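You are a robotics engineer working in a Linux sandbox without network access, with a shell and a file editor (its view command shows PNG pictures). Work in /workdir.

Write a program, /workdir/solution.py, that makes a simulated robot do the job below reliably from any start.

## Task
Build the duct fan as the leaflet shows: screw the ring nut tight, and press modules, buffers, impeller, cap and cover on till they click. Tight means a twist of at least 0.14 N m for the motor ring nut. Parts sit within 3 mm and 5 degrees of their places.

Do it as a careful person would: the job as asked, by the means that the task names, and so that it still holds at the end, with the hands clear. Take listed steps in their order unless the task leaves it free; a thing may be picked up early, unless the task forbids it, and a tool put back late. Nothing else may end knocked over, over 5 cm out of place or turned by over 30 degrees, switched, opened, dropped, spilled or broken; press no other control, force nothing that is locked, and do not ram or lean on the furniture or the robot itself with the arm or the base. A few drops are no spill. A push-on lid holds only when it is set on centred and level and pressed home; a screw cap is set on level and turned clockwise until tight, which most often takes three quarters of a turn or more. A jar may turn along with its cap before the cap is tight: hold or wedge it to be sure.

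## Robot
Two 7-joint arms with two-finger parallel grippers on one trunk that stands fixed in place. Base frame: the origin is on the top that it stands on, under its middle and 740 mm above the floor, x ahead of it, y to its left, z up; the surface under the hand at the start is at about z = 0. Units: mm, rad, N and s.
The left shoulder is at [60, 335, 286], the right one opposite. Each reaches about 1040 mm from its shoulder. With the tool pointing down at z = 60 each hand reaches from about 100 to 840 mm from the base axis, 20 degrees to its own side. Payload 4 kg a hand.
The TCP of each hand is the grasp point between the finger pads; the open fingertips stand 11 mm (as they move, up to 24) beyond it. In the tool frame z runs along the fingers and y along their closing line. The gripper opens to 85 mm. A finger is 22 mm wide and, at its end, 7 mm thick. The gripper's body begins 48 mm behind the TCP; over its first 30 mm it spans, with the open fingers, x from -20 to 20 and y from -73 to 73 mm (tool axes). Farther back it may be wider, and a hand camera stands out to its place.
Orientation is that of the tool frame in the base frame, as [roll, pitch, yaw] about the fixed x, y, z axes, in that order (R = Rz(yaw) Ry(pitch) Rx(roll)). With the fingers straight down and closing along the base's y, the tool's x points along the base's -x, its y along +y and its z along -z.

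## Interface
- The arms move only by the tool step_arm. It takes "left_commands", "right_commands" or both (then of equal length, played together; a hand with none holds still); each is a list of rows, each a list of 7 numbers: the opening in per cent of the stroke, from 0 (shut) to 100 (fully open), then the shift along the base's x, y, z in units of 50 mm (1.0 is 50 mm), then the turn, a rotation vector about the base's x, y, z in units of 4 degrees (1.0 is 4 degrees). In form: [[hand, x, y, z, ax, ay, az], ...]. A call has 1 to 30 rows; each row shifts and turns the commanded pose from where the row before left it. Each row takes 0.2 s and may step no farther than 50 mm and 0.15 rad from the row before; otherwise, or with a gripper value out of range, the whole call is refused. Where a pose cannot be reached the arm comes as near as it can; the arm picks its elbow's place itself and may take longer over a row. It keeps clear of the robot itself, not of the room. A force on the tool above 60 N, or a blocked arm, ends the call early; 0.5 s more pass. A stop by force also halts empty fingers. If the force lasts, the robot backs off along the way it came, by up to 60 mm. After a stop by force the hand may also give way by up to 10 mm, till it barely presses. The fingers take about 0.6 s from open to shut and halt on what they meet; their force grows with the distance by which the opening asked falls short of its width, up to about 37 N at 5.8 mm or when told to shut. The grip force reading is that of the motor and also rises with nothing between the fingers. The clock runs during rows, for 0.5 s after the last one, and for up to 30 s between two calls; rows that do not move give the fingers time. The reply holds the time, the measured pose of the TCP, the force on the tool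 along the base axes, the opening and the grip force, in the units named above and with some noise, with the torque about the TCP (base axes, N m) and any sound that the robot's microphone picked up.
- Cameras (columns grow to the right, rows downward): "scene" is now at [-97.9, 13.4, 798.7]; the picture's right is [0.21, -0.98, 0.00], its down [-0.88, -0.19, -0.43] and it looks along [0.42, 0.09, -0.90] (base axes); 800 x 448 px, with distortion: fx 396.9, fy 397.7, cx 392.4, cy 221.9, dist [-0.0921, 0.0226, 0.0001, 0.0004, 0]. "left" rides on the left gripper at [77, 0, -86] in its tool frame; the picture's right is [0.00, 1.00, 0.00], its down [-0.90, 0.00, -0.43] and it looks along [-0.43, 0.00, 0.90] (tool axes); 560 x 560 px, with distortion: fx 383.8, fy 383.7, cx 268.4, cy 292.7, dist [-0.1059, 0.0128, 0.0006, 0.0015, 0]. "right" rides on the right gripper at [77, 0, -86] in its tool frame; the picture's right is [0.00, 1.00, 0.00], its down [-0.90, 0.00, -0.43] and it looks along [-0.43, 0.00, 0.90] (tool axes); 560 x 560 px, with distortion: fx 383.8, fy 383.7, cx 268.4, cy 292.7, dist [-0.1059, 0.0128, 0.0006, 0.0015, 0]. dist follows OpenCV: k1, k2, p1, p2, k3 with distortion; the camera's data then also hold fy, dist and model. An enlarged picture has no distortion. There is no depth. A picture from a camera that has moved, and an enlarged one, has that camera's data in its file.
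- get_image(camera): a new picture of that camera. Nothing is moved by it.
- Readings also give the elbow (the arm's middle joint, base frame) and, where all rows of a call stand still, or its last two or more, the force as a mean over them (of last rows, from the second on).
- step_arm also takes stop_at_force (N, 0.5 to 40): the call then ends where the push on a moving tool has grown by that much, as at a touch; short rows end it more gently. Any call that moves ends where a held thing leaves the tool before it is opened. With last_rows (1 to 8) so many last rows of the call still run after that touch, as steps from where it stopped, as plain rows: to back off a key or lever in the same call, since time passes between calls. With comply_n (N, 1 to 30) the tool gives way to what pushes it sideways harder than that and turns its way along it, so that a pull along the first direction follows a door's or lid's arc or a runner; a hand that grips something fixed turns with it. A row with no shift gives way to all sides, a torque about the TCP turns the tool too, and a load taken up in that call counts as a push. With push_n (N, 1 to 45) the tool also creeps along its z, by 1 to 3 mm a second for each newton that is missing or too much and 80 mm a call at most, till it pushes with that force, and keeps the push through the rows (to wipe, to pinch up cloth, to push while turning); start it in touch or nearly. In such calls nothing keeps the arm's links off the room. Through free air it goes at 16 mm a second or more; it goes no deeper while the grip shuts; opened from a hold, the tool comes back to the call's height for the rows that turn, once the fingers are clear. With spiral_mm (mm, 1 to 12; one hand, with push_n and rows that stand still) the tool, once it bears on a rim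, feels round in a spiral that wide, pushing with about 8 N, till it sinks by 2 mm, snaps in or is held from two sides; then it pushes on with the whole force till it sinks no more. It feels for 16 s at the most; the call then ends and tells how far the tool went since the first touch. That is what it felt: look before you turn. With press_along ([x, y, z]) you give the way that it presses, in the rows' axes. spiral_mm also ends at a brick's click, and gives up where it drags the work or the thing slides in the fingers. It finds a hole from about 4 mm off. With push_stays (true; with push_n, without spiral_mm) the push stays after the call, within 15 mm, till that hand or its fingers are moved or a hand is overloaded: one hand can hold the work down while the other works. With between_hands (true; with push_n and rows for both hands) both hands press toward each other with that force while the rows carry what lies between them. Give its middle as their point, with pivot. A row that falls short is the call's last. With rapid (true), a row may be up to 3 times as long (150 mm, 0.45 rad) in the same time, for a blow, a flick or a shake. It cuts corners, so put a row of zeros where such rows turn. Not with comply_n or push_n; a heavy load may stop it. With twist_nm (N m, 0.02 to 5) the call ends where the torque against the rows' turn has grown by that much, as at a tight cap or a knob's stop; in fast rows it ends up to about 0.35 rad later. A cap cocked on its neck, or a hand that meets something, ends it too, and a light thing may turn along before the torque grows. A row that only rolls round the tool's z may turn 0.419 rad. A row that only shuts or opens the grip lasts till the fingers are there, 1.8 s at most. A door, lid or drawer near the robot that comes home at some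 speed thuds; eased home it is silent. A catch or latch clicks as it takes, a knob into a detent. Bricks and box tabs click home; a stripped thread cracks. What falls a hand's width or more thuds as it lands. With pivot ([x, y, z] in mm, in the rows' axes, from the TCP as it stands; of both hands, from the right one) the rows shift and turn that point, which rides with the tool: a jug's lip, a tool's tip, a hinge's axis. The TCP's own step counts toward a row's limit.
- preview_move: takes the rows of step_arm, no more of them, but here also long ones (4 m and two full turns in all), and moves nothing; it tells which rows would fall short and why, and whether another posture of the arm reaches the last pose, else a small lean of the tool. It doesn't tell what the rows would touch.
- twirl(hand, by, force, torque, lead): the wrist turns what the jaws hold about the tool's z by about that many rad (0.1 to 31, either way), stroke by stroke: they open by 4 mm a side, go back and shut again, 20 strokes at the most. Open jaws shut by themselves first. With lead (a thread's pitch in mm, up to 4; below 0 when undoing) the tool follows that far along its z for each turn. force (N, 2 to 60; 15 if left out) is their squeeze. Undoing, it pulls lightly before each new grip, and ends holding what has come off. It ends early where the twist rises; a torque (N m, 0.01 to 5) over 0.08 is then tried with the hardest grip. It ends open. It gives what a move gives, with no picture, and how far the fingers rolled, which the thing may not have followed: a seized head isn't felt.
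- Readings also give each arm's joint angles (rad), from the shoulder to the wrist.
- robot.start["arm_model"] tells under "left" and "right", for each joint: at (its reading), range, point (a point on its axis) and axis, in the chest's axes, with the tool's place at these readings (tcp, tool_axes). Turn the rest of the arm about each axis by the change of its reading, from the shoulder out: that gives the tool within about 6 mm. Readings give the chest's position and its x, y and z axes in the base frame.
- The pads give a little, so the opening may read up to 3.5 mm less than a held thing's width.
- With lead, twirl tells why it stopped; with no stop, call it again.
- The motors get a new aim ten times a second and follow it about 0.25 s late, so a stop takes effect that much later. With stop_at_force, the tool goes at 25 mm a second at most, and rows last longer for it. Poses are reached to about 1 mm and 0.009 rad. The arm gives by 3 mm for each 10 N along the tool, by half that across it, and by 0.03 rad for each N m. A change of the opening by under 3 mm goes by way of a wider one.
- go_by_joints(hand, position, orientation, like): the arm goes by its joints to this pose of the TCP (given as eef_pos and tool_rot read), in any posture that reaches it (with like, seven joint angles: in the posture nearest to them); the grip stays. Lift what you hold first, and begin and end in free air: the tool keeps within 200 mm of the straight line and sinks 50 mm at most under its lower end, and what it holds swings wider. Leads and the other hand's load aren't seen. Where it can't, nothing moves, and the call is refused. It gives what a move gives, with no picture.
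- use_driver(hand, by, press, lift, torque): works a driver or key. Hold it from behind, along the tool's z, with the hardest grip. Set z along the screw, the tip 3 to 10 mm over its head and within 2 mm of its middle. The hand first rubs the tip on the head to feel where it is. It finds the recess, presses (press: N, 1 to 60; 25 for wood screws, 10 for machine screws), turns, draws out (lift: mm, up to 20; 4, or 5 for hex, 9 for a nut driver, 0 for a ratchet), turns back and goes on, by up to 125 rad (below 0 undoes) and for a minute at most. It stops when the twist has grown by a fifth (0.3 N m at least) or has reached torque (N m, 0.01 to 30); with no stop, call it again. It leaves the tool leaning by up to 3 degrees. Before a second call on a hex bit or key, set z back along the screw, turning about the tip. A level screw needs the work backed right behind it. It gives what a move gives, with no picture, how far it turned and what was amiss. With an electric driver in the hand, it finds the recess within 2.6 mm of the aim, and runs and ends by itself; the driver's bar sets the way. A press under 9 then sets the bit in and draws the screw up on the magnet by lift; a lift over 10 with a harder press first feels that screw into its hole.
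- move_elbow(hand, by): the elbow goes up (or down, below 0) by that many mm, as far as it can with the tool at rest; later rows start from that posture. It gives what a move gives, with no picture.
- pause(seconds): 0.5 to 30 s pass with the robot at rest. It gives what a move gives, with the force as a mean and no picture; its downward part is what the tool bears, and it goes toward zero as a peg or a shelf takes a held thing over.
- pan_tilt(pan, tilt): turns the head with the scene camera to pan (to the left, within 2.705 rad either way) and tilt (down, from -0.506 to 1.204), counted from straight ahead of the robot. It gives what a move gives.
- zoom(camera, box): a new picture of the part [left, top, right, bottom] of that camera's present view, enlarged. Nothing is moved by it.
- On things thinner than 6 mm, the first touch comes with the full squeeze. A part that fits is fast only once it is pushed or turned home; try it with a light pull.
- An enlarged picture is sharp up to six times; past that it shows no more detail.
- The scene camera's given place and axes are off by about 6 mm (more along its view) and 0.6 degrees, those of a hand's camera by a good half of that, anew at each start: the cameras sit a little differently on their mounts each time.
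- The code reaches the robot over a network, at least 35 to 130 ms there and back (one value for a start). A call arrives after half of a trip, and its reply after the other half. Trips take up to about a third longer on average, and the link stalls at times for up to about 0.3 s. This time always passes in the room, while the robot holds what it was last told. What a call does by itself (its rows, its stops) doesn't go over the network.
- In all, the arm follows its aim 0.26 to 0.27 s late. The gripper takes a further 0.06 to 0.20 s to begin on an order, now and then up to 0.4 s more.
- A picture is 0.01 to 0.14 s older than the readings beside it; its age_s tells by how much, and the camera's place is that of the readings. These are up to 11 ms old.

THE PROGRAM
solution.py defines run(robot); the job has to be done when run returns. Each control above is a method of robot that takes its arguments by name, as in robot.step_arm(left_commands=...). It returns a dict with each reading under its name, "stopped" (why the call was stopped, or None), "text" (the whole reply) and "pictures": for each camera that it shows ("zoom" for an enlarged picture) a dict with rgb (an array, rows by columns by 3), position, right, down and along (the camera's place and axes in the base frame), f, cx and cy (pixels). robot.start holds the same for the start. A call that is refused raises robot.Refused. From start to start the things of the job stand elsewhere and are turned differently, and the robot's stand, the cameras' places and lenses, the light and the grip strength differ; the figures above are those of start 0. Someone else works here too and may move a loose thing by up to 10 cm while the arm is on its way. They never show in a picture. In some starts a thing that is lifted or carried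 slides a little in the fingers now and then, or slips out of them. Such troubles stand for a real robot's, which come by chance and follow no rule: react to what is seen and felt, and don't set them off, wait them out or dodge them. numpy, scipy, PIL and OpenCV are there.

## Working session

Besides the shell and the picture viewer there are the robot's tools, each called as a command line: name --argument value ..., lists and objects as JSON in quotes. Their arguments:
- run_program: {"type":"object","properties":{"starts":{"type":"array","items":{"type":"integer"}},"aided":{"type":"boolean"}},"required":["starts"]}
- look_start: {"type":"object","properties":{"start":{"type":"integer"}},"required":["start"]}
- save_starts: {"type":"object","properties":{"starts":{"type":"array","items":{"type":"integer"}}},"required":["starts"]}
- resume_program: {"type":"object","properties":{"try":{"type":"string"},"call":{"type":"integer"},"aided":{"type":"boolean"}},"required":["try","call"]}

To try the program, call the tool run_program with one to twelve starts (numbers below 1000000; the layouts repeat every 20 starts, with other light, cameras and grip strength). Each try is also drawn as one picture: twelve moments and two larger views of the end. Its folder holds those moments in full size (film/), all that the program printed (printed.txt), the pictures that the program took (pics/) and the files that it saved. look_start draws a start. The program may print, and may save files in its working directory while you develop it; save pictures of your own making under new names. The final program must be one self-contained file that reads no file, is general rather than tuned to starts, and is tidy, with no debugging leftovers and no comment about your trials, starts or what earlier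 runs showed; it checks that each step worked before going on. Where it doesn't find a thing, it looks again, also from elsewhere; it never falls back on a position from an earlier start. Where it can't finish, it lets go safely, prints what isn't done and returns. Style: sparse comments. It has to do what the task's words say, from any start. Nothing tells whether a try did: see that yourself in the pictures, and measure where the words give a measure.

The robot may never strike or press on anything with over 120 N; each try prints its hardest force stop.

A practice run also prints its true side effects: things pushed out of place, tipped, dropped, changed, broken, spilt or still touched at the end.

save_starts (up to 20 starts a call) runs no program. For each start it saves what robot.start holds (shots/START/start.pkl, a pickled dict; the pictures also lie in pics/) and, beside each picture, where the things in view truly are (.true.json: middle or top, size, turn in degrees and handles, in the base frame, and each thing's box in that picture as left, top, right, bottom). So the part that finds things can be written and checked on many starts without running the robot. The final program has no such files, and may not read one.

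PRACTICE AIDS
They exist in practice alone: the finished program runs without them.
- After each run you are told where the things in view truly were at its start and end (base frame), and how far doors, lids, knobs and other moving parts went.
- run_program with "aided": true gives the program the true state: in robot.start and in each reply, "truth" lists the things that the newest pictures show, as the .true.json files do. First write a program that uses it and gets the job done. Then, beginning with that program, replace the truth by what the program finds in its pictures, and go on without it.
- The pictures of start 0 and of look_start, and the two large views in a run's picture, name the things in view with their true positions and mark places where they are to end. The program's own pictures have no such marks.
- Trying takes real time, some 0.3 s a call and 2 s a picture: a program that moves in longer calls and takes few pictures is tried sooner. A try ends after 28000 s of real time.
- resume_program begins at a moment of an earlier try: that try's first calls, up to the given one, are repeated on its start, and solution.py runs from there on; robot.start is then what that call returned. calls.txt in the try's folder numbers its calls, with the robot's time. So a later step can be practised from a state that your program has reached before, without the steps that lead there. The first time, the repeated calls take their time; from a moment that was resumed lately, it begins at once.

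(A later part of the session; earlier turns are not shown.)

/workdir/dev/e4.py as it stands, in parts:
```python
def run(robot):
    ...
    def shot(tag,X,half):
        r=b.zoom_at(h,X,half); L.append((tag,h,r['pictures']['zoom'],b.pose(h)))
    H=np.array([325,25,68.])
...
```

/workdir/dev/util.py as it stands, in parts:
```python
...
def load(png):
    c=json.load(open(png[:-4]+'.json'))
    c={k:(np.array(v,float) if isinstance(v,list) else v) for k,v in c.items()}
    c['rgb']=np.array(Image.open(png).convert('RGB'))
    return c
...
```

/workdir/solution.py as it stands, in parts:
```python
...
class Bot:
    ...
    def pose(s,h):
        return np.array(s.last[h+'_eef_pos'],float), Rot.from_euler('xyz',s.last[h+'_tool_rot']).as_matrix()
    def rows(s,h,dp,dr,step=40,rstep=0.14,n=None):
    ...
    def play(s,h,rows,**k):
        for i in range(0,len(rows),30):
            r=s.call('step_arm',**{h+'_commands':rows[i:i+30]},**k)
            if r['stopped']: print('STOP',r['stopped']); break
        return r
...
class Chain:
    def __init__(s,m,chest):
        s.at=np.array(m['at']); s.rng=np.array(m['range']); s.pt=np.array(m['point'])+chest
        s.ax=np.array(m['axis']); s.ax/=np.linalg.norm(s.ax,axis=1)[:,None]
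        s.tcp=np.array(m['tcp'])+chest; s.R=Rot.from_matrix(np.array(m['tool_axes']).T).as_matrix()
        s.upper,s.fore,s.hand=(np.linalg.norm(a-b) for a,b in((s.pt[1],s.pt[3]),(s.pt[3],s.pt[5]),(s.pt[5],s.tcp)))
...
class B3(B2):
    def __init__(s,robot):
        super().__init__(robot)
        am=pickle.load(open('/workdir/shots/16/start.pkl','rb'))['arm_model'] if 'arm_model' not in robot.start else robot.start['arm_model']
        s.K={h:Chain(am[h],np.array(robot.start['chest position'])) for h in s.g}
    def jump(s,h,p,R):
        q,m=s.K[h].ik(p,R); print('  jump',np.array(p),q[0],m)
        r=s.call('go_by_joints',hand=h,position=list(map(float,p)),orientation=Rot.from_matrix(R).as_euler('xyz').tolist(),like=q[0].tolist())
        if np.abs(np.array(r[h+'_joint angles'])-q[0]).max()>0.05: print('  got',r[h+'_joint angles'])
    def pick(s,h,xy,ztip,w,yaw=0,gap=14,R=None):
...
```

```bash
mkdir -p /workdir/src; cd /workdir; cat > src/a_geom.py <<'E'
"""Builds the duct fan. Every part is found by eye, measured in the fingers and fitted by feel.

Lengths are in mm, angles in rad, poses are 4 x 4 matrices in the base frame.
"""
from dataclasses import dataclass
from functools import lru_cache

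import cv2
import numpy as np
from scipy.optimize import least_squares
from scipy.spatial.transform import Rotation

X, Y, Z = np.eye(3)
DEG = np.pi / 180


class Trouble(Exception):
    """A step did not work out."""


# ---------------------------------------------------------------- geometry

def frame(position=(0, 0, 0), turn=(0, 0, 0)):
    """Poses from positions and rotation vectors."""
    position, turn = np.broadcast_arrays(np.asarray(position, float), np.asarray(turn, float))
    pose = np.zeros(position.shape[:-1] + (4, 4))
    pose[..., :3, :3] = Rotation.from_rotvec(np.array(turn).reshape(-1, 3)).as_matrix().reshape(turn.shape + (3,))
    pose[..., :3, 3] = position
    pose[..., 3, 3] = 1
    return pose


def about(axis, angles):
    return frame(turn=np.multiply.outer(angles, axis))


def spins(count, period=2 * np.pi):
    return about(Z, np.arange(count) * period / count)


def from_axes(position, axes):
    return frame(position, Rotation.from_matrix(np.array(axes, float).T).as_rotvec())


def products(*poses):
    """Every product of one pose from each of the sets."""
    result = np.eye(4)[None]
    for factor in poses:
        result = (result[:, None] @ np.reshape(factor, (1, -1, 4, 4))).reshape(-1, 4, 4)
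    return result


inv = np.linalg.inv


def place(pose):
    return pose[..., :3, 3]


def carry(pose, points):
    return points @ np.swapaxes(pose[..., :3, :3], -1, -2) + place(pose)[..., None, :]


def raised(pose, by):
    return frame(np.multiply.outer(by, Z)) @ pose


def rotation_of(pose):
    return Rotation.from_matrix(pose[..., :3, :3]).as_rotvec()


def length(v):
    return np.linalg.norm(v, axis=-1)


def unit(v):
    return v / (length(v)[..., None] + 1e-12)


def dot(a, b):
    return np.sum(a * b, -1)


def angle_between(a, b):
    return np.arccos(np.clip(dot(unit(a), unit(b)), -1, 1))


def angle_about(axis, a, b):
    return np.arctan2(dot(axis, np.cross(a, b)), dot(a, b) - dot(a, axis) * dot(b, axis))


def lean(pose):
    """How far the z axis of a pose is off the vertical, pointing up."""
    return angle_between(pose[..., :3, 2], Z)


def outline(size, count):
    """Points, tangents and outward normals round a circle (a radius) or a rectangle (two half sides)."""
    if np.isscalar(size):
        a = np.arange(count) * 2 * np.pi / count
        normal = np.c_[np.cos(a), np.sin(a), 0 * a]
        points = normal * size
    else:
        normal = np.repeat([X, Y, -X, -Y], count // 4, axis=0)
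        along = np.tile(np.linspace(-0.85, 0.85, count // 4), 4)
        points = (normal + np.cross(Z, normal) * along[:, None]) * [*size, 0]
    return points, np.cross(Z, normal), normal


def outside(size, x, y):
    return np.hypot(x, y) - size if np.isscalar(size) else np.maximum(abs(x) - size[0], abs(y) - size[1])


@dataclass
class Solid:
    """An upright cylinder or box, perhaps hollow. Its edges count in pictures unless it is plain."""
    size: object
    low: float
    high: float
    hole: object = None
    at: tuple = (0, 0)
    plain: bool = False

    def distance(self, points):
        x, y, z = points[..., 0] - self.at[0], points[..., 1] - self.at[1], points[..., 2]
        side = outside(self.size, x, y)
        if self.hole is not None:
            side = np.maximum(side, -outside(self.hole, x, y))
        end = np.maximum(self.low - z, z - self.high)
        return np.hypot(np.maximum(side, 0), np.maximum(end, 0)) + np.minimum(np.maximum(side, end), 0)

    def corners(self):
        if np.isscalar(self.size):
            ring = outline(self.size, 16)[0]
        else:
            ring = np.array([(x, y, 0) for x in (-1, 0, 1) for y in (-1, 0, 1) if x or y]) * [*self.size, 0]
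        return np.vstack([ring + [*self.at, z] for z in (self.low, self.high)])


class Shape:
    def __init__(self, *solids):
        self.solids = solids
        self.corners = np.vstack([solid.corners() for solid in solids])
        self.middle = (self.corners.min(0) + self.corners.max(0)) / 2
        self.radius = length(self.corners - self.middle).max()

    def distance(self, points):
        return np.min([solid.distance(points) for solid in self.solids], axis=0)


def clearance(things, points, cap=40.0):
    """Distance of each point from the nearest of the (shape, pose) things, up to a cap."""
    flat = points.reshape(-1, 3)
    result = np.full(len(flat), cap)
    for shape, pose in things:
        near = length(flat - carry(pose, shape.middle)[0]) < shape.radius + cap
        if near.any():
            result[near] = np.minimum(result[near], shape.distance(carry(inv(pose), flat[near])))
    return result.reshape(points.shape[:-1])


def hidden(things, points, eye, steps=np.r_[1.5:12:1.5, 12:120:4], margin=-0.15):
    """Whether one of the things stands between each point and the eye."""
    rays = points[:, None] + unit(eye - points)[:, None] * steps[:, None]
    return clearance(things, rays, 2.0).min(1) < margin
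E
cat > src/b_models.py <<'E'


# ---------------------------------------------------------------- the things

@dataclass
class Grip:
    """Pads `width` apart, centred on `centre`, with the fingertips `depth` beyond it."""
    width: float
    centre: tuple
    depth: float
    turns: np.ndarray


@dataclass
class Kind:
    """A part, with its origin under the middle of its foot."""
    name: str
    colour: str
    shape: Shape
    grip: Grip
    seats: list
    entry: float
    folds: int = 0
    spare_grips: tuple = ()
    reversible: bool = False
    clicks: bool = True


ROUND, ACROSS, ENDS = spins(24), spins(2), spins(2) @ about(Z, np.pi / 2)
BOARD_TOP, PLATE_TOP = 9, 68
PEGS = [(x, y) for x in (-66, 66) for y in (-66, 66)]


def module(name, colour, half, seat, *marks):
    shape = Shape(Solid((half, 9), 0, 22), *marks)
    spare = Grip(18, (0, 0, 11), 5, ACROSS), Grip(2 * half, (0, 0, 11), 5, ENDS)
    return Kind(name, colour, shape, Grip(18, (0, 0, 15), 6, ACROSS), [seat], 74.2, 2, spare)


MOTOR = Kind('motor', 'dark',
             Shape(Solid(22, 0, 12.7), Solid(22, 12.7, 28.4), Solid(22, 28.4, 42), Solid(5.8, 42, 47), Solid(3, 47, 79)),
             Grip(6, (0, 0, 62), 11, ROUND), [frame((0, 0, 33))], 64,
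             spare_grips=(Grip(44, (0, 0, 26), 10, ROUND),), clicks=False)
NUT = Kind('ring nut', 'dark', Shape(Solid(27.2, 0, 13, hole=7.8)),
           Grip(54.5, (0, 0, 8.5), 4, ROUND), [frame((0, 0, 65))], 80, reversible=True, clicks=False)
TERMINAL = module('terminal block', 'orange', 20, frame((67, 0, PLATE_TOP), Z * np.pi / 2),
                  *(Solid(3, 22, 23, at=(x, 0)) for x in (-12, 0, 12)))
HUMIDITY = module('humidity module', 'blue', 16, frame((0, -67, PLATE_TOP)), Solid(4.5, 22, 23))
TIMER = module('timer module', 'green', 24, frame((0, 67, PLATE_TOP)), Solid(4.5, 22, 23))
BUFFER = Kind('rubber buffer', 'dark', Shape(Solid(9, 0, 16, hole=3.7)),
              Grip(18, (0, 0, 12), 5, ROUND), [frame((*peg, PLATE_TOP)) for peg in PEGS], 79,
              spare_grips=(Grip(18, (0, 0, 8), 3, ROUND),), reversible=True)
IMPELLER = Kind('impeller', 'teal', Shape(Solid(19, 0, 24, hole=3.2), Solid(44, 0, 13, hole=19, plain=True)),
                Grip(38, (0, 0, 19.5), 4.5, ROUND), [frame((0, 0, 80))], 112)
CAP = Kind('shaft cap', 'red', Shape(Solid(12, 0, 12), Solid(9, 12, 16)),
           Grip(24, (0, 0, 8), 4, ROUND), [frame((0, 0, 104))], 112)
RING = Kind('air guide ring', 'dark', Shape(Solid(50.5, 0, 38, hole=47)),
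            Grip(3.5, (0, 48.75, 32), 6, ROUND), [frame((0, 0, PLATE_TOP))], 72.5, reversible=True, clicks=False)
COVER = Kind('cover', 'white', Shape(Solid((86, 86), 0, 58), Solid(22, 58, 72)),
             Grip(44, (0, 0, 66), 5.5, ROUND), [frame((0, 0, PLATE_TOP))], 73.3, 4)
ORDER = MOTOR, NUT, TERMINAL, HUMIDITY, TIMER, BUFFER, IMPELLER, CAP, RING, COVER

# The raised rims of the housing, whose tops show brighter than what lies beside them.
RIMS = Shape(Solid((82.4, 82.4), PLATE_TOP, 73.3, hole=(80.3, 80.3)),
             Solid(52.97, PLATE_TOP, 72.5, hole=50.85),
             Solid(25.46, 33, 63.9, hole=22.13),
             Solid((11.77, 22.64), PLATE_TOP, 74.2, hole=(9.33, 20.27), at=(67, 0)),
             Solid((18.54, 11.77), PLATE_TOP, 74.2, hole=(16.29, 9.33), at=(0, -67)),
             Solid((26.53, 11.77), PLATE_TOP, 74.2, hole=(24.28, 9.33), at=(0, 67)),
             *(Solid(3.15, PLATE_TOP, 78.7, at=peg) for peg in PEGS))
PLATE = Solid((86, 86), 0, PLATE_TOP, hole=46.85)
HOUSING = Shape(PLATE, *RIMS.solids)
CRADLE = Shape(*(Solid((26, 26), 0, PLATE_TOP, at=(x, y)) for x in (-73, 73) for y in (-73, 73)))
BOARD = Solid((180, 450), -50, BOARD_TOP, at=(50, 0))
BENCH = Shape(BOARD, Solid((1500, 1500), -100, 0))
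ROOM = Shape(Solid((1000, 1500), 0, 1500, hole=(900, 670), at=(-430, 0)),
             Solid((110, 250), 0, 270, at=(355, 0)))
MAST = Shape(Solid(47, 0, 70), Solid(20, 0, 900))
MAST_BRACKET = Shape(Solid((80, 24), 0, 130))


def tip(width):
    """How far the fingertips stand beyond the TCP at an opening."""
    return 11 + (np.sqrt(57.1 ** 2 - (width / 2 - 4.9) ** 2) - 43) * 13 / 13.9


@lru_cache(None)
def fingers(width):
    end = tip(width)
    blocks = [(11, 0, 7.5, 37.5, 0), (11, 7.5, 15, 37.5, 7), (19.5, 0, 33, 57, 36)]
    return Shape(Solid((20, 73), -100, -48),
                 *(Solid((half, (far - near) / 2), end - back, end - front, at=(0, side * (width + near + far) / 2))
                   for half, near, far, back, front in blocks for side in (-1, 1)))


WRIST = Shape(Solid(38, -170, -100), Solid(42, -260, -215), Solid((18, 14), -121, -83, at=(82, 0)),
              Solid((19, 46), -168, -142, at=(54, 0)), Solid((14, 15), -125, -82, at=(-43, 0)))
DOWN = about(Y, np.pi)
E
cat > src/d_arm.py <<'E'


# ---------------------------------------------------------------- the robot

class Chain:
    """Kinematics of an arm with its elbow up."""

    def __init__(self, model, chest):
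        self.zero, self.limits = np.array(model['at']), np.array(model['range'])
        self.points, self.axes = np.array(model['point']) + chest, unit(np.array(model['axis'], float))
        self.tool = from_axes(np.add(model['tcp'], chest), model['tool_axes'])
        self.shoulder = self.points[1]
        self.upper, self.fore, self.hand = length(np.diff([*self.points[1::2], place(self.tool)], axis=0))

    def forward(self, angles):
        """The tool poses, and the points and axes of the joints."""
        pose, points, axes = np.tile(np.eye(4), (len(angles), 1, 1)), [], []
        for point, axis, angle in zip(self.points, self.axes, (angles - self.zero).T):
            points.append(carry(pose, point[None])[:, 0])
            axes.append(pose[:, :3, :3] @ axis)
            pose = pose @ frame(point, np.outer(angle, axis)) @ frame(-point)
        return pose @ self.tool, np.stack(points, 1), np.stack(axes, 1)

    def inverse(self, poses):
        """The joint angles, and how far they stay from their limits (below 0 when out of reach)."""
        wrist = place(poses) - self.hand * poses[:, :3, 2]
        span = wrist - self.shoulder
        far = length(span)
        q = np.zeros((len(poses), 7))
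        q[:, 0] = np.arctan2(span[:, 1], span[:, 0]) * self.axes[0, 2]
        q[:, 3] = np.arccos(np.clip((far ** 2 - self.upper ** 2 - self.fore ** 2) / (2 * self.upper * self.fore),
                                    -0.95, 0.98))
        q[:, 1] = np.arccos(span[:, 2] / far) - np.arcsin(np.clip(self.fore * np.sin(q[:, 3]) / far, -1, 1))
        q[:, 5] = 1
        used = [0, 1, 3]
        for _ in range(4):
            _, points, axes = self.forward(q)
            rates = np.cross(axes[:, used], points[:, 5:6] - points[:, used])
            step = np.linalg.solve(rates @ rates.transpose(0, 2, 1) + 100 * np.eye(3),
                                   rates @ (wrist - points[:, 5])[..., None])
            q[:, used] += np.clip(step[..., 0], -0.5, 0.5)
        for joint, column in (4, 2), (5, 2), (6, 0):
            now, points, axes = self.forward(q)
            q[:, joint] += angle_about(axes[:, joint], now[:, :3, column], poses[:, :3, column])
        margin = np.minimum(q - self.limits[:, 0], self.limits[:, 1] - q)
        margin[:, 6] -= 0.2
        return q, np.where(length(points[:, 5] - wrist) < 3, margin.min(1), -1)


class Link:
    """The robot, with its latest readings and what it has heard."""

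    def __init__(self, robot):
        self.robot, self.state, self.clicks = robot, dict(robot.start), 0

    def call(self, name, **arguments):
        try:
            reply = getattr(self.robot, name)(**arguments)
        except self.robot.Refused as refusal:
            raise Trouble(f'{name} was refused: {refusal}') from None
        self.state.update(reply)
        self.clicks += any(line.startswith('heard') and ('snap' in line or 'click' in line)
                           for line in reply['text'].splitlines())
        return reply


class Camera:
    def __init__(self, link, name):
        self.link, self.name = link, name
        self.lens = link.state['pictures'][name]
        self.correction = np.eye(4)

    def zoom(self, pose, points):
        """An enlarged picture of the points, from the camera that stands at the pose."""
        height, width = self.lens['rgb'].shape[:2]
        seen = carry(inv(pose), points)
        flat = np.clip(seen[:, :2] / np.maximum(seen[:, 2:], 1), -1.3, 1.3)
        pixels = flat * (1 + self.lens['dist'][0] * dot(flat, flat))[:, None] * self.lens['f']
        pixels += self.lens['cx'], self.lens['cy']
        size = np.array([width, height])
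        half = size / 2 * np.clip((np.ptp(pixels, axis=0) / size).max(), 1 / 6, 1)
        middle = np.clip((pixels.min(0) + pixels.max(0)) / 2, half, size - half)
        box = np.r_[middle - half, middle + half].round().astype(int).tolist()
        return View(self.link.call('zoom', camera=self.name, box=box)['pictures']['zoom'], self.correction)


class Arm:
    def __init__(self, link, side, world):
        self.link, self.side, self.world = link, side, world
        self.chain = Chain(link.state['arm_model'][side], np.array(link.state['chest position']))
        self.camera = Camera(link, side)
        self.mount = inv(self.pose) @ camera_pose(self.camera.lens)
        self.asked = 85.0
        self.load = None
        self.calibrated = False

    def read(self, name):
        return np.array(self.link.state[f'{self.side}_{name}'], float)

    @property
    def pose(self):
        return frame(self.read('eef_pos'), Rotation.from_euler('xyz', self.read('tool_rot')).as_rotvec())

    @property
    def opening(self):
        return float(np.clip(self.read('opening').round(), 0, 85))

    def outline(self, width=None):
        """Points on the hand and on what it holds, in the tool frame."""
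        points = [fingers(self.opening if width is None else width).corners, WRIST.corners]
        if self.load:
            points.append(carry(self.load.pose, self.load.kind.shape.corners))
        return np.vstack(points)

    def obstacles(self, *without):
        return self.world.obstacles(self, without)

    def room_for_links(self, angles):
        points = self.chain.forward(angles)[1]
        along = np.linspace(points[:, 3], points[:, 5], 5, axis=1)
        along = np.concatenate([along, (points[:, 1:2] + points[:, 3:4]) / 2], axis=1)
        return clearance(self.world.tall(self), along, 100.0).min(1) - 52

    def assess(self, poses):
        """Joint angles for the poses and a cost of being there, infinite where the arm can't."""
        angles, margin = self.chain.inverse(poses)
        possible = (margin > 0.03) & (self.room_for_links(angles) > 5)
        return angles, np.where(possible, 8 * np.maximum(0.4 - margin, 0), np.inf)

    def effort(self, angles):
        return abs(angles - self.read('joint angles')).max(1)

    def play(self, steps, **options):
        """Runs rows of (shift, turn); tells whether they ran to their end."""
        rows = np.c_[np.full(len(steps), self.asked / 0.85), np.array(steps) / np.repeat([50, 4 * DEG], 3)]
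        rows[:, 0] = rows[:, 0].clip(0, 100)
        for first in range(0, len(rows), 30):
            reply = self.link.call('step_arm', **{f'{self.side}_commands': rows[first:first + 30].tolist()}, **options)
            if reply['stopped']:
                return False
        return True

    def way_to(self, pose):
        return np.r_[place(pose) - place(self.pose), rotation_of(pose @ inv(self.pose))]

    def glide(self, pose):
        way = self.way_to(pose)
        t = np.linspace(0, 1, 1 + int(np.ceil(max(2, length(way[:3]) / 22, length(way[3:]) / 0.075))))
        return self.play(np.outer(np.diff(t ** 3 * (10 - 15 * t + 6 * t * t)), way))

    def feel(self, pose, force, step=4.0):
        """Moves slowly towards the pose; tells whether it got there without a touch."""
        way = self.way_to(pose)
        count = int(np.ceil(max(1, length(way[:3]) / step, length(way[3:]) / 0.04)))
        return self.play([way / count] * count, stop_at_force=force)

    def settle(self, pose):
        for _ in range(5):
            self.glide(pose)
            way = self.way_to(pose)
            if length(way[:2]) < 0.3 and length(way[3:]) < 0.01:
                break

    def rest(self, rows, **options):
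        return self.play(np.zeros((rows, 6)), **options)

    def open(self, width):
        width = min(width, 85.0)
        if width != self.asked:
            self.asked = width
            self.rest(1)

    def travel(self, goal):
        """Goes through free air to the pose, by way of higher places where the direct way is blocked."""
        def high(pose):
            return raised(pose, max(40, 270 - place(pose)[2]))

        here, home = self.pose, self.world.home(self)
        points, things = self.outline(), self.obstacles()
        for route in [], [high(here)], [high(goal)], [high(here), high(goal)], [high(here), home, high(goal)]:
            stops = np.array([*route, goal])
            angles, cost = self.assess(stops)
            ends = np.vstack([self.read('joint angles'), angles])
            path = np.linspace(ends[:-1], ends[1:], 20, axis=1).reshape(-1, 7)
            swept = carry(self.chain.forward(path)[0], points)
            room = np.minimum(clearance(things, swept).min(1), self.room_for_links(path))
            lowest = swept[..., 2].min(1)
            if (np.isfinite(cost).all() and room.min() > min(25, room[0], room[-1]) - 4
                    and lowest.min() > min(CLUTTER + 10, lowest[0], lowest[-1]) - 12):
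                break
        else:
            raise Trouble('there is no free way')
        for stop, like in zip(stops, angles):
            self.link.call('go_by_joints', hand=self.side, position=place(stop).tolist(), like=like.tolist(),
                           orientation=Rotation.from_matrix(stop[:3, :3]).as_euler('xyz').tolist())

    def zoom(self, points):
        view = self.camera.zoom(self.pose @ self.mount @ self.camera.correction, points)
        view.screens = [(fingers(self.opening), self.pose)]
        return view

    def view(self, target, radius, earlier=(), distance=190, turned=0.0, slant=(0, 35 * DEG)):
        """Looks at a ball round the target, from a side that the earlier views have not shown.

        The camera is also `turned` at least that far from each of them; `slant` bounds the
        angle between its line of sight and the vertical.
        """
        distance = max(distance, 3.3 * radius)
        aside = max(0.0, 0.5 - np.arcsin(radius / distance))
        aims = unit(np.array([(np.tan(a), -0.23, 1) for a in (-aside, 0, aside)])) * distance
        heading = angle_about(Z, DOWN[:3, 1], self.pose[:3, 1])
        leans = frame(turn=np.array([0 * X, X, -X, Y, -Y, 1.7 * X, -1.7 * X]) * 20 * DEG)
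        cameras = products(about(Z, heading), spins(12), leans, DOWN, self.mount, frame(-aims))
        cameras[:, :3, 3] = target - np.einsum('nij,nj->ni', cameras[:, :3, :3], np.tile(aims, (len(cameras) // 3, 1)))
        poses = cameras @ inv(self.mount)
        sight = place(cameras) - target
        angles, cost = self.assess(poses)
        cost += self.effort(angles) + 0.8 * lean(poses @ DOWN)
        cost += 10 * abs(angle_between(sight, Z) - np.clip(angle_between(sight, Z), *slant))
        for view in earlier:
            cost += 12 * np.maximum(33 * DEG - angle_between(sight, view.eye - target), 0)
            cost += 3 * np.maximum(turned - length(rotation_of(inv(view.pose) @ cameras)), 0)
        things, body = self.obstacles(), carry(poses, self.outline())
        cost[(clearance(things, body).min(1) < 20) | (body[..., 2].min(1) < CLUTTER)] = np.inf
        around = target + outline(0.6 * radius, 6)[0]
        lines = around[:, None] + unit(sight)[:, None, None] * np.arange(radius, distance, 8)[:, None]
        cost += 4 * (clearance(things, lines, 2.0).min(2) < 0).mean(1)
        self.first_way(poses, cost)
        return self.zoom(ball(target, radius))

    def first_way(self, poses, cost):
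        """Travels to the cheapest of the poses that it can get to, and gives its index."""
        for index in np.argsort(cost)[:12]:
            if not np.isfinite(cost[index]):
                break
            try:
                self.travel(poses[index])
                return index
            except Trouble:
                continue
        raise Trouble(f'the {self.side} arm cannot get there')

    def park(self):
        if length(place(self.pose) - place(self.world.home(self))) > 30:
            poses = self.world.home(self) @ spins(12)
            angles, cost = self.assess(poses)
            self.first_way(poses, cost + abs(angles[:, 6]) / 2 + self.effort(angles))
E
python3 - <<'E'
import re
p='/workdir/src/d_arm.py'; s=open(p).read()
s=s.replace("""        cameras = products(about(Z, heading), spins(12), leans, DOWN, self.mount, frame(-aims))
        cameras[:, :3, 3] = target - np.einsum('nij,nj->ni', cameras[:, :3, :3], np.tile(aims, (len(cameras) // 3, 1)))
""","""        eye = frame(turn=rotation_of(self.mount))
        cameras = products(frame(target, Z * heading), spins(12), leans, DOWN, eye, frame(-aims))
""")
open(p,'w').write(s)
E
cat > src/c_vision.py <<'E'


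# ---------------------------------------------------------------- pictures

def camera_pose(picture):
    return from_axes(picture['position'], [picture[axis] for axis in ('right', 'down', 'along')])


def ball(centre, radius):
    return centre + radius * np.vstack([outline(1.0, 8)[0], Z * 0.7, -Z * 0.7])


class View:
    def __init__(self, picture, correction):
        self.rgb, self.f = picture['rgb'], picture['f']
        self.centre = np.array([picture['cx'], picture['cy']])
        self.nominal = camera_pose(picture)
        self.pose = self.nominal @ correction
        self.screens = []

    @property
    def eye(self):
        return place(self.pose)
E
cat >> src/b_models.py <<'E'
CLUTTER = 100  # no loose part stands higher
E
cat > src/e_world.py <<'E'


# ---------------------------------------------------------------- the workplace

@dataclass(eq=False)
class Part:
    kind: Kind
    pose: np.ndarray


class World:
    """What is known of where things are."""

    def __init__(self, link):
        self.link = link
        self.bench = None
        self.housing = None
        self.loose, self.fitted = [], []
        self.arms = [Arm(link, side, self) for side in ('left', 'right')]

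    def other(self, arm):
        return self.arms[arm is self.arms[0]]

    def home(self, arm):
        """A resting pose out of the cameras' and the other arm's way, with the upper arm upright."""
        shoulder = arm.chain.shoulder * [1, 1, 0]
        aside = np.sign(shoulder[1]) * 420 + place(self.bench)[1]
        way = unit(np.array([330, aside, 0]) - shoulder)
        return frame(shoulder + 320 * way + 390 * Z, Z * (np.arctan2(way[1], way[0]) + np.pi)) @ DOWN

    def tall(self, arm):
        """What the links of the arm could meet."""
        other = self.other(arm)
        hand = place(other.pose)
        columns = Shape(Solid(50, 0, 760, at=other.chain.shoulder[:2]), Solid(50, 0, 340, at=arm.chain.shoulder[:2]),
                        Solid(100, hand[2] - 30, 760, at=hand[:2]))
        return [(columns, np.eye(4)), (MAST, np.eye(4)), (ROOM, self.bench)]

    def obstacles(self, arm, without=()):
        things = self.tall(arm) + [(MAST_BRACKET, about(Z, self.link.state['head pan, tilt'][0])),
                                   (BENCH, self.bench), (CRADLE, self.bench), (HOUSING, self.housing)]
        things += [(part.kind.shape, self.housing @ part.pose) for part in self.fitted]
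        return things + [(part.kind.shape, part.pose) for part in self.loose if part not in without]
E
cat > dev/gather.py <<'E'

import pickle, time
NAMES={'fan motor':MOTOR,'air guide ring':RING,'motor ring nut':NUT,'timer module':TIMER,'humidity module':HUMIDITY,'terminal block':TERMINAL,'rubber buffer':BUFFER,'fan impeller':IMPELLER,'shaft cap':CAP,'fan grille cover':COVER}
def pack(v): return dict(rgb=cv2.imencode('.png',v.rgb)[1],f=v.f,centre=v.centre,nominal=v.nominal,tool=v.screens[0][1] if v.screens else None)
def run(robot):
    link=Link(robot); w=World(link); T=robot.start['truth']; out={'truth':T,'start':{k:v for k,v in robot.start.items()}}
    h=[t for t in T if t['name']=='fan housing'][0]; w.bench=w.housing=frame((*h['centre'][:2],0))
    for t in T:
        if t['name'] in NAMES:
            k=NAMES[t['name']]; w.loose.append(Part(k,frame((*t['centre'][:2],t['foot_top_z'][0]),Z*t['yaw']*DEG)))
    link.call('pan_tilt',pan=0,tilt=1.15)
    for a in w.arms: a.park()
    pic=link.call('get_image',camera='scene')['pictures']['scene']; out['scene']=pic; out['joints']=[a.read('joint angles') for a in w.arms]
    cam=Camera(link,'scene'); out['survey']=[]; hx,hy=h['centre'][:2]
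    for x0,x1 in((0,290),(290,hx+330)):
        for y0 in(-660,-220,220):
            out['survey'].append(pack(cam.zoom(camera_pose(pic),np.array([(x,hy+y,0) for x in(x0-20,x1+20) for y in(y0-10,y0+450)]))))
    out['cal']={}; out['parts']=[]
    for a in w.arms:
        vs=[]
        for d,sl in((420,(0,0.3)),(330,(0.3,0.6)),(400,(0.4,0.7)),(330,(0,0.6))):
            vs.append(a.view(place(w.housing)+70*Z,100,vs,d,1.2,sl)); print(a.side,'cal',a.read('joint angles'),link.state['time_s'])
        out['cal'][a.side]=[pack(v) for v in vs]
        todo=[p for p in w.loose if (length(place(p.pose)[:2]-a.chain.shoulder[:2])<length(place(p.pose)[:2]-w.other(a).chain.shoulder[:2]))]
        while todo:
            p=min(todo,key=lambda p:length(place(p.pose)-place(a.pose))); todo.remove(p); vs=[]; s=p.kind.shape; t0=time.process_time()
            try:
                for i in range(2): vs.append(a.view(carry(p.pose,s.middle)[0],s.radius+14 if p.kind is not COVER else 110,vs))
            except Trouble as e: print('TROUBLE',e)
            out['parts'].append((p.kind.name,p.pose,a.side,[pack(v) for v in vs])); print(a.side,p.kind.name,place(p.pose),link.state['time_s'],round(time.process_time()-t0,2))
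        a.park()
    pickle.dump(out,open('data.pkl','wb'))
E
cat src/[a-e]_*.py dev/gather.py > solution.py
cat > dev/fake.py <<'E'
"""kinematic stand-in for dry runs"""
import pickle, json, glob, numpy as np
from scipy.spatial.transform import Rotation
class Fake:
    class Refused(Exception): pass
    def __init__(s,n):
        s.start=pickle.load(open(f'/workdir/shots/{n}/start.pkl','rb')); t=json.load(open(glob.glob(f'/workdir/shots/{n}/pics/*scene.true.json')[0]))
        s.start['truth']=t if isinstance(t,list) else t['things']; s.st=dict(s.start); s.n=0
    def pan_tilt(s,pan,tilt): s.st['head pan, tilt']=[pan,tilt]; return s.st
    def get_image(s,camera): return s.st
    def zoom(s,camera,box): return dict(s.st,pictures={'zoom':s.start['pictures'][camera]})
    def go_by_joints(s,hand,position,orientation,like):
        s.st['time_s']+=round(1+1.5*abs(np.subtract(like,s.st[hand+'_joint angles'])).max(),1); s.n+=1
        s.st.update({hand+'_eef_pos':position,hand+'_tool_rot':orientation,hand+'_joint angles':np.round(like,2)}); return s.st
E
export OMP_NUM_THREADS=1; cd /tmp; python3 -c "
import sys; sys.path[:0]=['/workdir','/workdir/dev']
import solution,fake
f=fake.Fake(3); solution.run(f); print(f.n)"
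```

```text
left cal [-0.38 -0.56  0.    2.08 -0.19  1.32  0.57] 8.4
left cal [ 0.24  0.07  0.    1.81 -0.    1.26  0.98] 10.3
left cal [0.8  0.37 0.   1.35 0.28 1.64 0.93] 12.100000000000001
left cal [ 0.32  0.1   0.    1.77 -0.    1.27  1.42] 13.8
left shaft cap [500. 223.   9.] 17.0 0.41
left impeller [445.  65.   9.] 19.9 0.51
left rubber buffer [292.  -2.   9.] 22.4 0.42
left humidity module [180. 233.   0.] 29.199999999999996 0.48
TROUBLE the left arm cannot get there
left ring nut [ 98. 205.   0.] 29.199999999999996 0.17
left cover [219. 502.   9.] 33.3 0.41
left air guide ring [428. 383.   9.] 36.39999999999999 0.37
right cal [ 1.06  0.48  0.    0.99 -0.16  1.35  2.05] 40.59999999999999
right cal [ 1.18  0.63  0.    0.99 -0.    1.52  0.87] 43.399999999999984
right cal [1.41 0.39 0.   1.27 0.29 1.28 0.59] 44.79999999999998
right cal [ 1.21  0.71  0.    0.85 -0.    1.58  0.31] 46.399999999999984
right timer module [117.  -4.   0.] 50.29999999999998 0.38
TROUBLE the right arm cannot get there
right rubber buffer [ 91. -62.   0.] 50.29999999999998 0.16
right rubber buffer [ 255. -173.    9.] 53.79999999999998 0.39
right rubber buffer [ 362. -161.    9.] 56.19999999999998 0.42
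right terminal block [ 348. -236.    0.] 58.49999999999998 0.41
right motor [ 518. -161.    9.] 60.89999999999998 0.39
35
```

```bash
cd /tmp; export OMP_NUM_THREADS=1; cat > /tmp/t.py <<'E'
import sys; sys.path[:0]=['/workdir','/workdir/dev']
import solution as S,fake,numpy as np
np.set_printoptions(precision=2,suppress=True,linewidth=170)
old=S.Arm.first_way
def fw(s,poses,cost):
    try: return old(s,poses,cost)
    except S.Trouble:
        i=np.argsort(cost)[:4]; print('finite',np.isfinite(cost).sum(),cost[i],S.place(poses[i]),s.assess(poses[i])[0],'from',S.place(s.pose),s.read('joint angles'),S.place(s.world.other(s).pose)); raise
S.Arm.first_way=fw
import builtins
S.print=lambda *a:print(*a) if 'TROUBLE' in a else None
for n in map(int,sys.argv[1:]): print('start',n); S.run(fake.Fake(n))
E
python3 t.py 3
```

```text
start 3Traceback (most recent call last):
  File "/tmp/t.py", line 12, in <module>
    for n in map(int,sys.argv[1:]): print('start',n); S.run(fake.Fake(n))
                                                      ~~~~~^^^^^^^^^^^^^^
  File "/workdir/solution.py", line 599, in run
    vs.append(a.view(place(w.housing)+70*Z,100,vs,d,1.2,sl)); print(a.side,'cal',a.read('joint angles'),link.state['time_s'])
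                                                              ~~~~~^^^^^^^^^^^^^^^^^^^^^^^^^^^^^^^^^^^^^^^^^^^^^^^^^^^^^^^^^^
  File "/tmp/t.py", line 11, in <lambda>
    S.print=lambda *a:print(*a) if 'TROUBLE' in a else None
                                   ^^^^^^^^^^^^^^
ValueError: The truth value of an array with more than one element is ambiguous. Use a.any() or a.all()
```

```bash
cd /tmp; export OMP_NUM_THREADS=1; sed -i "s/if 'TROUBLE' in a else/if a[0]=='TROUBLE' else/" t.py; python3 t.py 3
```

```text
start 3
finite 0 [inf inf inf inf] [[ 36.63 189.37  99.72]
 [ 70.41 227.31 106.51]
 [101.9  267.19  99.81]
 [ 59.08 216.2  111.67]] [[ 1.73  0.09  0.    2.71 -0.    0.34 -1.03]
 [ 1.46 -0.04  0.    2.79 -0.    0.39 -0.76]
 [ 0.97 -0.07  0.    2.87 -0.    0.34 -0.27]
 [ 0.44 -0.01  0.    2.9  -0.8   0.48  1.01]] from [180.28 231.98 117.62] [0.68 0.29 0.   2.39 0.01 0.82 0.01] [ 347.11 -186.08  390.  ]
TROUBLE the left arm cannot get there
finite 0 [inf inf inf inf] [[  49.83 -126.42   95.25]
 [  55.32  -60.74  106.81]
 [  55.67    5.2    95.38]
 [  51.27  -92.62  112.6 ]] [[ 1.61  0.21  0.    2.55 -0.    0.38 -1.66]
 [ 1.58  0.28  0.    2.35 -0.    0.51 -1.63]
 [ 1.58  0.41  0.    2.17 -0.    0.56 -1.62]
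 [ 1.58  0.43  0.    2.15 -0.02  0.91 -1.61]] from [117.23  -4.27 116.56] [ 1.1   0.44  0.    2.09 -0.44  0.81 -0.8 ] [270.39 573.79 390.  ]
TROUBLE the right arm cannot get there
```

```bash
cd /workdir; python3 - <<'E'
p='/workdir/src/d_arm.py'; s=open(p).read()
a=s.index("    def view(self"); b=s.index("    def first_way")
s=s[:a]+'''    def view(self, target, radius, earlier=(), distance=205, turned=0.0, slant=(0, 35 * DEG)):
        """Looks at a ball round the target, from a side that the earlier views have not shown.

        The camera is also `turned` at least that far from each of them; `slant` bounds the
        angle between its line of sight and the vertical.
        """
        distance = max(distance, 3.3 * radius)
        aside = max(0.0, 0.5 - np.arcsin(radius / distance))
        aims = unit(np.array([(np.tan(a), -0.23, 1) for a in (-aside, 0, aside)]))
        aims = np.vstack([aims * distance * far for far in (1, 1.3, 1.7)])
        leans = frame(turn=np.array([0 * X, X, -X, Y, -Y, 1.7 * X, -1.7 * X]) * 20 * DEG)
        level = frame(target, Z * angle_about(Z, Y, self.pose[:3, 1]))
        cameras = products(level, spins(12), leans, DOWN, frame(turn=rotation_of(self.mount)), frame(-aims))
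        poses, sight = cameras @ inv(self.mount), place(cameras) - target
        angles, cost = self.assess(poses)
        cost += 0.7 * self.effort(angles) + 0.8 * lean(poses @ DOWN) + 3 * (length(sight) / distance - 1)
        cost += 10 * abs(angle_between(sight, Z) - np.clip(angle_between(sight, Z), *slant))
        for view in earlier:
            cost += 12 * np.maximum(33 * DEG - angle_between(sight, view.eye - target), 0)
            cost += 3 * np.maximum(turned - length(rotation_of(inv(view.pose) @ cameras)), 0)
        best = np.argsort(cost)[:250]
        poses, sight, cost = poses[best], sight[best], cost[best]
        things, body = self.obstacles(), carry(poses, self.outline())
        cost[(clearance(things, body).min(1) < 15) | (body[..., 2].min(1) < CLUTTER)] = np.inf
        around = target + outline(0.6 * radius, 6)[0]
        lines = around[:, None] + unit(sight)[:, None, None] * np.arange(radius, distance, 8)[:, None]
        cost += 4 * (clearance(things, lines, 2.0).min(2) < 0).mean(1)
        self.first_way(poses, cost)
        return self.zoom(ball(target, radius))

'''+s[b:]
open(p,'w').write(s)
p='dev/gather.py'; s=open(p).read()
s=s.replace("todo=[p for p in w.loose if (length(place(p.pose)[:2]-a.chain.shoulder[:2])<length(place(p.pose)[:2]-w.other(a).chain.shoulder[:2]))]",
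"d=lambda p,a:(lambda r:r if r>200 else 2000)(length(place(p.pose)[:2]-a.chain.shoulder[:2]))\n        todo=[p for p in w.loose if d(p,a)<d(p,w.other(a))]")
open(p,'w').write(s)
E
cat src/[a-e]_*.py dev/gather.py > solution.py; cd /tmp; export OMP_NUM_THREADS=1; time python3 t.py 1 3 5 8 14 15 19
```

```text
start 1
start 3
start 5
finite 11 [1.59 1.83 1.85 2.11] [[374.55 404.99 390.  ]
 [374.55 404.99 390.  ]
 [374.55 404.99 390.  ]
 [374.55 404.99 390.  ]] [[-0.24  0.02  0.    1.57 -0.    1.55  0.02]
 [-0.24  0.02  0.    1.57 -0.    1.55 -0.51]
 [-0.24  0.02  0.    1.57 -0.    1.55  0.54]
 [-0.24  0.02  0.    1.57 -0.    1.55  1.06]] from [ 213.68 -337.65  165.18] [ 1.34  1.08  0.    0.52 -0.    1.54  1.05] [ 353.1  -454.38  390.  ]Traceback (most recent call last):
  File "/tmp/t.py", line 12, in <module>
    for n in map(int,sys.argv[1:]): print('start',n); S.run(fake.Fake(n))
                                                      ~~~~~^^^^^^^^^^^^^^
  File "/workdir/solution.py", line 610, in run
    a.park()
    ~~~~~~^^
  File "/workdir/solution.py", line 535, in park
    self.first_way(poses, cost + abs(angles[:, 6]) / 2 + self.effort(angles))
    ~~~~~~~~~~~~~~^^^^^^^^^^^^^^^^^^^^^^^^^^^^^^^^^^^^^^^^^^^^^^^^^^^^^^^^^^^
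  File "/tmp/t.py", line 6, in fw
    try: return old(s,poses,cost)
                ~~~^^^^^^^^^^^^^^
  File "/workdir/solution.py", line 529, in first_way
    raise Trouble(f'the {self.side} arm cannot get there')
solution.Trouble: the left arm cannot get there

real	0m16.087s
user	0m14.742s
sys	0m1.294s
```

```bash
cd /workdir; python3 - <<'E'
p='/workdir/src/d_arm.py'; s=open(p).read()
a=s.index("    def travel(self"); b=s.index("    def zoom(self, points)")
s=s[:a]+'''    def travel(self, goal):
        """Goes through free air to the pose, rising or drawing the arm in where the direct way is blocked."""
        start, here = self.read('joint angles'), self.pose
        end = self.chain.inverse(goal[None])[0][0]
        drawn_in = self.chain.forward(np.array([(q[0], 0.15, 0, 1.7, 0, np.pi - 1.85, q[6]) for q in (start, end)]))[0]
        stops = np.array([here, raised(here, 90), *drawn_in, raised(goal, 90), goal])
        angles, cost = self.assess(stops)
        angles[0] = start
        points, things = self.outline(), self.obstacles()

        @lru_cache(None)
        def free(first, second):
            path = np.linspace(angles[first], angles[second], 24)
            swept = carry(self.chain.forward(path)[0], points)
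            room = np.minimum(clearance(things, swept).min(1), self.room_for_links(path))
            lowest = swept[..., 2].min(1)
            return (np.isfinite(cost[second]) and room.min() > max(0, min(25, room[0], room[-1])) - 4 + min(0, room[0])
                    and lowest.min() > min(CLUTTER + 10, lowest[0], lowest[-1]) - 12)

        routes = ((0, *by_way_of, 5) for count in range(5) for by_way_of in combinations(range(1, 5), count))
        route = next((route for route in routes if all(map(free, route, route[1:]))), None)
        if route is None:
            raise Trouble('there is no free way')
        for index in route[1:]:
            self.link.call('go_by_joints', hand=self.side, position=place(stops[index]).tolist(),
                           orientation=Rotation.from_matrix(stops[index, :3, :3]).as_euler('xyz').tolist(),
                           like=angles[index].tolist())

'''+s[b:]
open(p,'w').write(s)
p='/workdir/src/a_geom.py'; s=open(p).read()
s=s.replace("from functools import lru_cache\n","from functools import lru_cache\nfrom itertools import combinations\n")
open(p,'w').write(s)
E
cat src/[a-e]_*.py dev/gather.py > solution.py; cd /tmp; export OMP_NUM_THREADS=1; time python3 t.py 5 8 14 15 19 0 2 4 6 7
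```

```text
start 5
start 8
start 14
start 15
finite 142 [1.36 1.47 1.56 1.65] [[104.96 -99.39 153.32]
 [ 93.48 -99.61 156.02]
 [ 91.27 -35.04 146.16]
 [ 80.1  -38.61 153.34]] [[ 1.23  0.32  0.    2.13 -0.13  1.03 -0.24]
 [ 1.26  0.31  0.    2.13 -0.14  1.03  1.31]
 [ 1.2   0.38  0.    2.06 -0.31  0.97 -2.18]
 [ 1.1   0.5   0.    1.96 -0.41  1.18 -2.03]] from [ 513.43 -473.96  124.78] [-0.31  0.59  0.    1.68 -0.    0.88 -0.35] [379.84 287.72 390.  ]
TROUBLE the right arm cannot get there
start 19
start 0
start 2
start 4
start 6
finite 11 [1.65 1.9  1.91 2.16] [[358.68 456.9  390.  ]
 [358.68 456.9  390.  ]
 [358.68 456.9  390.  ]
 [358.68 456.9  390.  ]] [[-0.41  0.02  0.    1.57  0.    1.55  0.01]
 [-0.41  0.02  0.    1.57  0.    1.55 -0.51]
 [-0.41  0.02  0.    1.57  0.    1.55  0.54]
 [-0.41  0.02  0.    1.57  0.    1.55 -1.03]] from [ 259.67 -264.2   165.89] [ 1.24  0.87  0.    0.95  0.    1.31 -0.07] [ 372.98 -404.49  390.  ]
Traceback (most recent call last):
  File "/tmp/t.py", line 12, in <module>
    for n in map(int,sys.argv[1:]): print('start',n); S.run(fake.Fake(n))
                                                      ~~~~~^^^^^^^^^^^^^^
  File "/workdir/solution.py", line 615, in run
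    a.park()
    ~~~~~~^^
  File "/workdir/solution.py", line 540, in park
    self.first_way(poses, cost + abs(angles[:, 6]) / 2 + self.effort(angles))
    ~~~~~~~~~~~~~~^^^^^^^^^^^^^^^^^^^^^^^^^^^^^^^^^^^^^^^^^^^^^^^^^^^^^^^^^^^
  File "/tmp/t.py", line 6, in fw
    try: return old(s,poses,cost)
                ~~~^^^^^^^^^^^^^^
  File "/workdir/solution.py", line 534, in first_way
    raise Trouble(f'the {self.side} arm cannot get there')
solution.Trouble: the left arm cannot get there

real	0m55.577s
user	0m50.732s
sys	0m4.584s
```

```bash
cd /tmp; export OMP_NUM_THREADS=1; sed "s/^            lowest = swept\[..., 2\].min(1)/&\n            LOG.append((first,second,float(cost[second]),room[[0,-1]],room.min().round(),self.room_for_links(path).min().round(),lowest[[0,-1]],lowest.min().round()))/; s/^X, Y, Z = .*/&\nLOG=[]/" /workdir/solution.py > /tmp/solution.py; sed "s#sys.path\[:0\]=\['/workdir',#sys.path[:0]=['/tmp',#; s/; raise/; [print(l) for l in S.LOG[-9:]]; raise/" t.py > t2.py; python3 t2.py 15 6 2>&1 | grep '^(' 
```

```text
(0, 5, 0.0, array([26.43, 40.  ]), np.float64(-49.0), np.float64(48.0), array([112.3 , 194.69]), np.float64(112.0))
(0, 1, 0.0, array([26.43, 27.09]), np.float64(26.0), np.float64(48.0), array([112.3 , 203.81]), np.float64(112.0))
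(1, 5, 0.0, array([27.09, 40.  ]), np.float64(-32.0), np.float64(48.0), array([203.81, 194.69]), np.float64(194.0))
(0, 2, 0.0, array([26.43, 40.  ]), np.float64(15.0), np.float64(48.0), array([112.3 , 294.64]), np.float64(112.0))
(0, 3, 0.0, array([26.43, 40.  ]), np.float64(-49.0), np.float64(48.0), array([112.3 , 294.64]), np.float64(112.0))
(0, 4, 0.0, array([26.43, 40.  ]), np.float64(-43.0), np.float64(48.0), array([112.3, 284.7]), np.float64(112.0))
(1, 2, 0.0, array([27.09, 40.  ]), np.float64(17.0), np.float64(48.0), array([203.81, 294.64]), np.float64(204.0))
(1, 3, 0.0, array([27.09, 40.  ]), np.float64(-35.0), np.float64(48.0), array([203.81, 294.64]), np.float64(204.0))
(1, 4, 0.0, array([27.09, 40.  ]), np.float64(-24.0), np.float64(48.0), array([203.81, 284.7 ]), np.float64(204.0))
(0, 1, 0.0, array([ 21.12, -16.89]), np.float64(-17.0), np.float64(26.0), array([158.94, 244.91]), np.float64(159.0))
(0, 2, 0.0, array([21.12, 40.  ]), np.float64(14.0), np.float64(28.0), array([158.94, 294.7 ]), np.float64(159.0))
(0, 3, 1.2114019560071614, array([21.12, 40.  ]), np.float64(-9.0), np.float64(28.0), array([158.94, 294.7 ]), np.float64(159.0))
(0, 4, 1.5812057123284147, array([21.12, 40.  ]), np.float64(5.0), np.float64(28.0), array([158.94, 469.02]), np.float64(159.0))
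(0, 5, 1.411154726910826, array([21.12, 40.  ]), np.float64(10.0), np.float64(28.0), array([158.94, 379.02]), np.float64(159.0))
(0, 1, 0.0, array([ 21.12, -16.89]), np.float64(-17.0), np.float64(26.0), array([158.94, 244.91]), np.float64(159.0))
(0, 2, 0.0, array([21.12, 40.  ]), np.float64(14.0), np.float64(28.0), array([158.94, 294.7 ]), np.float64(159.0))
(0, 3, 1.4072009906613085, array([21.12, 40.  ]), np.float64(-12.0), np.float64(28.0), array([158.94, 294.7 ]), np.float64(159.0))
(0, 4, 1.5812057123284182, array([21.12, 40.  ]), np.float64(7.0), np.float64(28.0), array([158.94, 469.02]), np.float64(159.0))
```

```bash
cd /workdir; python3 - <<'E'
p='/workdir/src/d_arm.py'; s=open(p).read()
a=s.index("        @lru_cache(None)\n        def free"); b=s.index("        if route is None:")
s=s[:a]+'''        @lru_cache(None)
        def room_on(first, second):
            path = np.linspace(angles[first], angles[second], 24)
            swept = carry(self.chain.forward(path)[0], points)
            room = np.minimum(clearance(things, swept).min(1), self.room_for_links(path))
            lowest = swept[..., 2].min(1)
            if np.isinf(cost[second]) or lowest.min() < min(CLUTTER + 10, lowest[0], lowest[-1]) - 12:
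                return -np.inf
            return np.inf if room.min() > room[0] - 1 and room[-1] > 5 else room.min()

        routes = [(0, *by_way_of, 5) for count in range(5) for by_way_of in combinations(range(1, 5), count)]
        route = next((route for margin in (20, 10, 2) for route in routes
                      if all(room_on(*leg) > margin for leg in zip(route, route[1:]))), None)
'''+s[b:]
open(p,'w').write(s)
E
cat src/[a-e]_*.py dev/gather.py > solution.py; cd /tmp; rm solution.py; export OMP_NUM_THREADS=1; (python3 t.py 15 6 7 9 10 11 1 3 > o1.txt 2>&1 &  python3 t.py 12 13 16 17 18 5 8 14 > o2.txt 2>&1; wait); cat o1.txt o2.txt | tr '\n' ' '
```

```text
start 15 start 6 start 7 start 9 start 10 start 11 start 1 start 3 start 12 start 13 start 16 start 17 start 18 start 5 start 8 start 14 
```

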